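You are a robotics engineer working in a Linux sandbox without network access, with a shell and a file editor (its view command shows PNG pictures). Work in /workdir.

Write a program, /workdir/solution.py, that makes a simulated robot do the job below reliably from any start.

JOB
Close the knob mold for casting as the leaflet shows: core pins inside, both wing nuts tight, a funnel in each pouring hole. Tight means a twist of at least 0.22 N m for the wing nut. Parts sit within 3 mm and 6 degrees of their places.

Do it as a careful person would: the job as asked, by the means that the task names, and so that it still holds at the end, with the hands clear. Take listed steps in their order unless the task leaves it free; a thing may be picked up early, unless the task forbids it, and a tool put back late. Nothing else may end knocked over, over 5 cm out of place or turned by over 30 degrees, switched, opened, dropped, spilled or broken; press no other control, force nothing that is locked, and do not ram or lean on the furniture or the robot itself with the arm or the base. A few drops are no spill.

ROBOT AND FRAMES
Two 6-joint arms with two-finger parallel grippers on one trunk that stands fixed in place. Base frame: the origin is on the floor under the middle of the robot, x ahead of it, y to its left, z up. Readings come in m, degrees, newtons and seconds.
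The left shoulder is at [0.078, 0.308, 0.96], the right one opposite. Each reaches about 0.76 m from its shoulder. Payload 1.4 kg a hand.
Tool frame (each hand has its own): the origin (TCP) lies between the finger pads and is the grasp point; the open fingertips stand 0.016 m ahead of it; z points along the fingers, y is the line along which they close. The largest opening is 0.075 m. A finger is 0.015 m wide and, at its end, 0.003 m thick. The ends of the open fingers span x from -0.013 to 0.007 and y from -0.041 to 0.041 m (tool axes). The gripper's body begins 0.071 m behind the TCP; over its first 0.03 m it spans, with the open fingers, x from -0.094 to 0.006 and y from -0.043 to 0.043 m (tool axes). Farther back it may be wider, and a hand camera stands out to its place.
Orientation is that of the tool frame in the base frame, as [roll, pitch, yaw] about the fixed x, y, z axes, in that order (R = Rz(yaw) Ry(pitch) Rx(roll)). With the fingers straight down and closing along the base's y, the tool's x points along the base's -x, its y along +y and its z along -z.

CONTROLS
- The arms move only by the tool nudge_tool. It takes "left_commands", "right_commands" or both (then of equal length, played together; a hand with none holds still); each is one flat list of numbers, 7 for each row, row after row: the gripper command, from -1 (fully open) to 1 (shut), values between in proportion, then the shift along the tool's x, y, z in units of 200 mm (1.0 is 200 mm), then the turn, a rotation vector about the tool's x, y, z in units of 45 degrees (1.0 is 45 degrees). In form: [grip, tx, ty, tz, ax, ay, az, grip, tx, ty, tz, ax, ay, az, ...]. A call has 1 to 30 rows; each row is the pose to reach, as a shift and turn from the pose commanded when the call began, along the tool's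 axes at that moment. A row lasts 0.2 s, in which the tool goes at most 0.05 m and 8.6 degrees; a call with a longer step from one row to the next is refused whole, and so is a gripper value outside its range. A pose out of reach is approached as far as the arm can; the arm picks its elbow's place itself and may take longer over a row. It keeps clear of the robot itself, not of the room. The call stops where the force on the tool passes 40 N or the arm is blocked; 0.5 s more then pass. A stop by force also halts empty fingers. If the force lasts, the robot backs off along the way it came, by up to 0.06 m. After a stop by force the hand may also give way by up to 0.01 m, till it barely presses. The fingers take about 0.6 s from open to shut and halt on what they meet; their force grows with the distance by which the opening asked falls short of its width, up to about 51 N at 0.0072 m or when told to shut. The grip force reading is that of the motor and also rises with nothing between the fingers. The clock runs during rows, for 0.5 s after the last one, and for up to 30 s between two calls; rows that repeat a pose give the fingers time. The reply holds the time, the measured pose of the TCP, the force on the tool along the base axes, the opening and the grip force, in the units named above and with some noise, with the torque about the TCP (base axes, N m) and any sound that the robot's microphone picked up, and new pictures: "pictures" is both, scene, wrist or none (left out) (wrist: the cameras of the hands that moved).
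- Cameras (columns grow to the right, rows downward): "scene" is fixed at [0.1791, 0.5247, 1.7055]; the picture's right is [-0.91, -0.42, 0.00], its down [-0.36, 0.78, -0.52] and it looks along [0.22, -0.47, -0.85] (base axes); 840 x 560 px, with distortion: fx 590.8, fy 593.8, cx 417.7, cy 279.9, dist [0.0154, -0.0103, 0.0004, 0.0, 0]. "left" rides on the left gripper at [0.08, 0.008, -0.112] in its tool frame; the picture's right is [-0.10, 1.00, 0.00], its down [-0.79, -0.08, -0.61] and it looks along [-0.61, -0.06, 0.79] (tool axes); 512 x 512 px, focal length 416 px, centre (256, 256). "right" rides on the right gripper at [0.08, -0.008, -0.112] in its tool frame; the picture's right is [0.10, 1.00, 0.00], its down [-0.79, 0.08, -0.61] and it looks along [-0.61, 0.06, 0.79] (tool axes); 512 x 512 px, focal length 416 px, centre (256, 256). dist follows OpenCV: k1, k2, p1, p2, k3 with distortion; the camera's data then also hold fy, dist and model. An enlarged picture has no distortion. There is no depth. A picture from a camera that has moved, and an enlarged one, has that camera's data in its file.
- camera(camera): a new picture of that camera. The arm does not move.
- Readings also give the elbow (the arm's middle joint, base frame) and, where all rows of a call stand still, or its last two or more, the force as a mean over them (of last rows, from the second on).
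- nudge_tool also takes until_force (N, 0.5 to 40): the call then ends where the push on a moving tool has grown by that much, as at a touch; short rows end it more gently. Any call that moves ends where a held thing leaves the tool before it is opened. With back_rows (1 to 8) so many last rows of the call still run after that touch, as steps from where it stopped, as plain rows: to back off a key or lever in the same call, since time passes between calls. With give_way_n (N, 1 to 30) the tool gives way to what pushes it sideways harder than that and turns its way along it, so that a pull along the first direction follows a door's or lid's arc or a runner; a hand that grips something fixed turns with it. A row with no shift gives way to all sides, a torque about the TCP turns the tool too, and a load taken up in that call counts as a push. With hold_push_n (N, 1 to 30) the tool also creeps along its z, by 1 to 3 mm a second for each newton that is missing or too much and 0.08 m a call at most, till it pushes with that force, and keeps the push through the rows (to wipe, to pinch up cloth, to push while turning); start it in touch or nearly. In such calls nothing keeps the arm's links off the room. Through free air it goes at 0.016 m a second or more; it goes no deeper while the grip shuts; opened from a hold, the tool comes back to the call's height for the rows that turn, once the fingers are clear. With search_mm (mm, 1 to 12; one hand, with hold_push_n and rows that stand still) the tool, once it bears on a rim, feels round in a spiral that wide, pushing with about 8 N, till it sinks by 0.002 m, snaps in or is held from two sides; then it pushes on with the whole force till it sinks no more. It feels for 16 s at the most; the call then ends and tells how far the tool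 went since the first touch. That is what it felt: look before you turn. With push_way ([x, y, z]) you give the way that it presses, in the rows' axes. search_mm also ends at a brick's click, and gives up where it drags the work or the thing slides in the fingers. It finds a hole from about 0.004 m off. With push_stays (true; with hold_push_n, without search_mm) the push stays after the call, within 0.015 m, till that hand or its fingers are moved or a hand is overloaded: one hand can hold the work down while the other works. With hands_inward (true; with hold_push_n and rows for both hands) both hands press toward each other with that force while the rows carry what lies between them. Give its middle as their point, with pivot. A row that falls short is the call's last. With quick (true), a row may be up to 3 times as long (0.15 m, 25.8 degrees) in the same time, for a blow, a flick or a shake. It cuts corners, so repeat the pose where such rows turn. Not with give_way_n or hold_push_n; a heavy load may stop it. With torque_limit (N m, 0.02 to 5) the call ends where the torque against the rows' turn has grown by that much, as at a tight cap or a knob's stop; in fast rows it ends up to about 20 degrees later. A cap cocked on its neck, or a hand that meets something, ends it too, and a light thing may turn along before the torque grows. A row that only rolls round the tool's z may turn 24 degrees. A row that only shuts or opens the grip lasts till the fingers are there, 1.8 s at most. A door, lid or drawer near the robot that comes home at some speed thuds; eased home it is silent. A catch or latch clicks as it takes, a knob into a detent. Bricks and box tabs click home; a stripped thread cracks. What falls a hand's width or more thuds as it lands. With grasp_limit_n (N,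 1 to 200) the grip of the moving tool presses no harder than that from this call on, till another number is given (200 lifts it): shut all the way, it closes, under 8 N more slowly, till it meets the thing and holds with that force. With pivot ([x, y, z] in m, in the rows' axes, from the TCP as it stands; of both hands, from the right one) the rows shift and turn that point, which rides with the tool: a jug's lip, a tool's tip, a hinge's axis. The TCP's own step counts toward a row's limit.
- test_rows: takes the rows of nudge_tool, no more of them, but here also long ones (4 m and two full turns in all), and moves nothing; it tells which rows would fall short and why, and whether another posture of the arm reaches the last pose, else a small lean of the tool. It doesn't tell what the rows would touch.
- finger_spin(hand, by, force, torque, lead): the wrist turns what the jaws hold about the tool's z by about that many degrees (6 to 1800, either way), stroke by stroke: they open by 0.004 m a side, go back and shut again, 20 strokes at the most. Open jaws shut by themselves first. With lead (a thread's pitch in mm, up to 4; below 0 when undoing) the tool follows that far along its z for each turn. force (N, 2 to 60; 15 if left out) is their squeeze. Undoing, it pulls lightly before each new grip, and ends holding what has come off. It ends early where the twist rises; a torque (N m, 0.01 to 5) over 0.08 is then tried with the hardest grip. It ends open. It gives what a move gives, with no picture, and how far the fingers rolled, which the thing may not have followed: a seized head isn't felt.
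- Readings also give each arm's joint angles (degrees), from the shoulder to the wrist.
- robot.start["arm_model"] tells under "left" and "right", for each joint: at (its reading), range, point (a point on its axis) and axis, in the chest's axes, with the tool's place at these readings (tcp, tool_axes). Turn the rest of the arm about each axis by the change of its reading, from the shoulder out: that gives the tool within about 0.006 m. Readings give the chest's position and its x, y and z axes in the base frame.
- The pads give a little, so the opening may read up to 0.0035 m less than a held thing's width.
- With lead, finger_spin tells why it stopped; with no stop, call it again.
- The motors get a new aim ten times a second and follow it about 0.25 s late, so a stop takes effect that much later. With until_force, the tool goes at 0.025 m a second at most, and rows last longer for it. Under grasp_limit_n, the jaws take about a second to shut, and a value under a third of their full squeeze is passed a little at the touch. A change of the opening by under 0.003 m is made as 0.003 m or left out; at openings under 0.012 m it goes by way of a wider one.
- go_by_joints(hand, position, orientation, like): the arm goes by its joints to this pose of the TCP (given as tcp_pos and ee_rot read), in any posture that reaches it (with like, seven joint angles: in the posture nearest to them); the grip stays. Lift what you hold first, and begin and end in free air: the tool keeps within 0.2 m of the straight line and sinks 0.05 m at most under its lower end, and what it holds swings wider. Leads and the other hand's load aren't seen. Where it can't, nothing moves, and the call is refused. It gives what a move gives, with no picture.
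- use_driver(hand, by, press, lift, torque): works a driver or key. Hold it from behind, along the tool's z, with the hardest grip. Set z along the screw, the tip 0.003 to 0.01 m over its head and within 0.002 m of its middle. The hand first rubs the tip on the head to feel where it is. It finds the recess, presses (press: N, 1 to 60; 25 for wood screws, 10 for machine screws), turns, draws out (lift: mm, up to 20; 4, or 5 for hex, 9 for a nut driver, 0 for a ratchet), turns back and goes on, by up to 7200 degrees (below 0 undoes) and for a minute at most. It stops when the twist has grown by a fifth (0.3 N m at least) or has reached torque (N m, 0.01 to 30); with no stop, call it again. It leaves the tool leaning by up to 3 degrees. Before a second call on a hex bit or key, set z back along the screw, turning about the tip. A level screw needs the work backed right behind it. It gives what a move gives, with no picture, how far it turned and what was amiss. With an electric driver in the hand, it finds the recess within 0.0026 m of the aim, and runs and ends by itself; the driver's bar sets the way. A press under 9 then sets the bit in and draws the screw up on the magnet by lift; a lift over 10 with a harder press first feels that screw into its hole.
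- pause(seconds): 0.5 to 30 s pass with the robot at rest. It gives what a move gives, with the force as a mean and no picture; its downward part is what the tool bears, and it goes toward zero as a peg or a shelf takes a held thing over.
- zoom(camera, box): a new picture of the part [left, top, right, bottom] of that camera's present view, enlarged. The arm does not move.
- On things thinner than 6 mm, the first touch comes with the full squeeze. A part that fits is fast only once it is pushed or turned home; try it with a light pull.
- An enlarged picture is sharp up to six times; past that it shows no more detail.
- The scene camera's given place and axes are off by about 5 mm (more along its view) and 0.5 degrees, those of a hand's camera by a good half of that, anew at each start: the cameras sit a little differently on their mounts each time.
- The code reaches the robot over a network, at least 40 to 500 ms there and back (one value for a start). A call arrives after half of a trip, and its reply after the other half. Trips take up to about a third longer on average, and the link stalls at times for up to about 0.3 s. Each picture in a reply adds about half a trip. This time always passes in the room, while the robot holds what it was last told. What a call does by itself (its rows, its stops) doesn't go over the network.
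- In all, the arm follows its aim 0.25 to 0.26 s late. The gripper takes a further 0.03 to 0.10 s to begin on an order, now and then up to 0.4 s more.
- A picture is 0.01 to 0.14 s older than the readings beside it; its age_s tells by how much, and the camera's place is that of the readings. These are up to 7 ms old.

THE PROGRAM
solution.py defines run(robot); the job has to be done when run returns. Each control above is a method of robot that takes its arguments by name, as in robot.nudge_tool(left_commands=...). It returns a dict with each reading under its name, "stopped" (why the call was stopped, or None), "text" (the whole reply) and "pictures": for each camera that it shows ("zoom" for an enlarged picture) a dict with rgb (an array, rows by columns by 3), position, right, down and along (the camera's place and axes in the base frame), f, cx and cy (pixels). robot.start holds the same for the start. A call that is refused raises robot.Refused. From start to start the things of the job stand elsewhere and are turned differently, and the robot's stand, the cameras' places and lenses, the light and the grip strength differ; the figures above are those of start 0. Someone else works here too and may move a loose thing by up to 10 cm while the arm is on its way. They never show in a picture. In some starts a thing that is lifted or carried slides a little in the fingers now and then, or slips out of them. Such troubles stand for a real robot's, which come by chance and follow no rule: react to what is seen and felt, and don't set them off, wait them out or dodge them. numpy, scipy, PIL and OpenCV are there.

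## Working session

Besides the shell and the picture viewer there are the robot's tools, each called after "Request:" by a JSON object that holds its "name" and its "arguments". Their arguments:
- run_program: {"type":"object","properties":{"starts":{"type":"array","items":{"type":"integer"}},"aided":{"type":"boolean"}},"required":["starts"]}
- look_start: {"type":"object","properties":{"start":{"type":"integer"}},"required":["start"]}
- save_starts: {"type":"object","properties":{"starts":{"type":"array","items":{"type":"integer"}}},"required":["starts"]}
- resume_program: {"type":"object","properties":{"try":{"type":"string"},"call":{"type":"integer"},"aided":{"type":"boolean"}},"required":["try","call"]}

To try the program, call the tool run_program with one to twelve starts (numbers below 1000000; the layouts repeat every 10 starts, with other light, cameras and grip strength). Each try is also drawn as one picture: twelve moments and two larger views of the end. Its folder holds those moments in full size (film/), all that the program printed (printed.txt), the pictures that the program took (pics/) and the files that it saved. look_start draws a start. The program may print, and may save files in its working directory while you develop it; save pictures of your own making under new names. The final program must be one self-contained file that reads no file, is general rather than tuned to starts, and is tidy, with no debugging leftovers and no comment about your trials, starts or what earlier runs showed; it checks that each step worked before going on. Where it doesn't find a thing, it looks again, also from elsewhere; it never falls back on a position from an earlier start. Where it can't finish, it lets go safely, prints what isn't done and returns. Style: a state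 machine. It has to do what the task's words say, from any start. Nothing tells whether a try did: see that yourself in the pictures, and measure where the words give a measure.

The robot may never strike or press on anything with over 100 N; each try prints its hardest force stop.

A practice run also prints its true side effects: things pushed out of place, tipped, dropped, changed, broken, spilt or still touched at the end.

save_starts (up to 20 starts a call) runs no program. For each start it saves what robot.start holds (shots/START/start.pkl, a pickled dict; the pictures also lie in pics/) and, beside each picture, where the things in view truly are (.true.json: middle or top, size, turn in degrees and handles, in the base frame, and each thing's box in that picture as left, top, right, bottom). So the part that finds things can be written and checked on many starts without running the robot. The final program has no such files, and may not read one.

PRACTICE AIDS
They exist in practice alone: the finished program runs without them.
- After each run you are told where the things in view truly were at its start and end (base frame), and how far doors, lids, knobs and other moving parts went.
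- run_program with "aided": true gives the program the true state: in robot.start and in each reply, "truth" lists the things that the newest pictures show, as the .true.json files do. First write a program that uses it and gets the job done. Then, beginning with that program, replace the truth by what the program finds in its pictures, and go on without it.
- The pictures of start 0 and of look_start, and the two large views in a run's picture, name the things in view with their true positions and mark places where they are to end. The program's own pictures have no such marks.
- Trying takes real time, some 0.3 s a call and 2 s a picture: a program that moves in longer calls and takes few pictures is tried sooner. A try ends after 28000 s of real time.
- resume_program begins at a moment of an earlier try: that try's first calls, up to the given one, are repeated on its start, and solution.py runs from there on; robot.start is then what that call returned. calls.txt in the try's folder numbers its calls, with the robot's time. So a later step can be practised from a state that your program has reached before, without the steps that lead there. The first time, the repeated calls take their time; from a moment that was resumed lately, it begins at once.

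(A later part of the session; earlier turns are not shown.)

View /tmp/end.png

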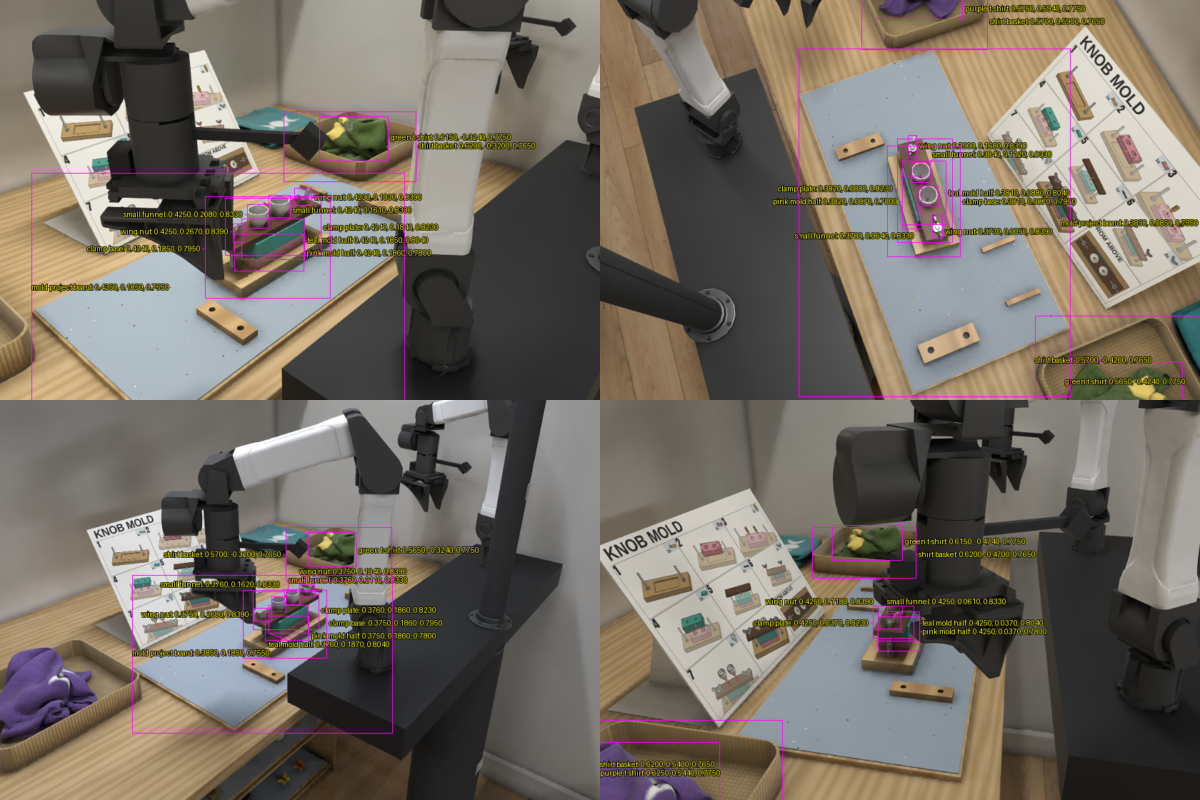

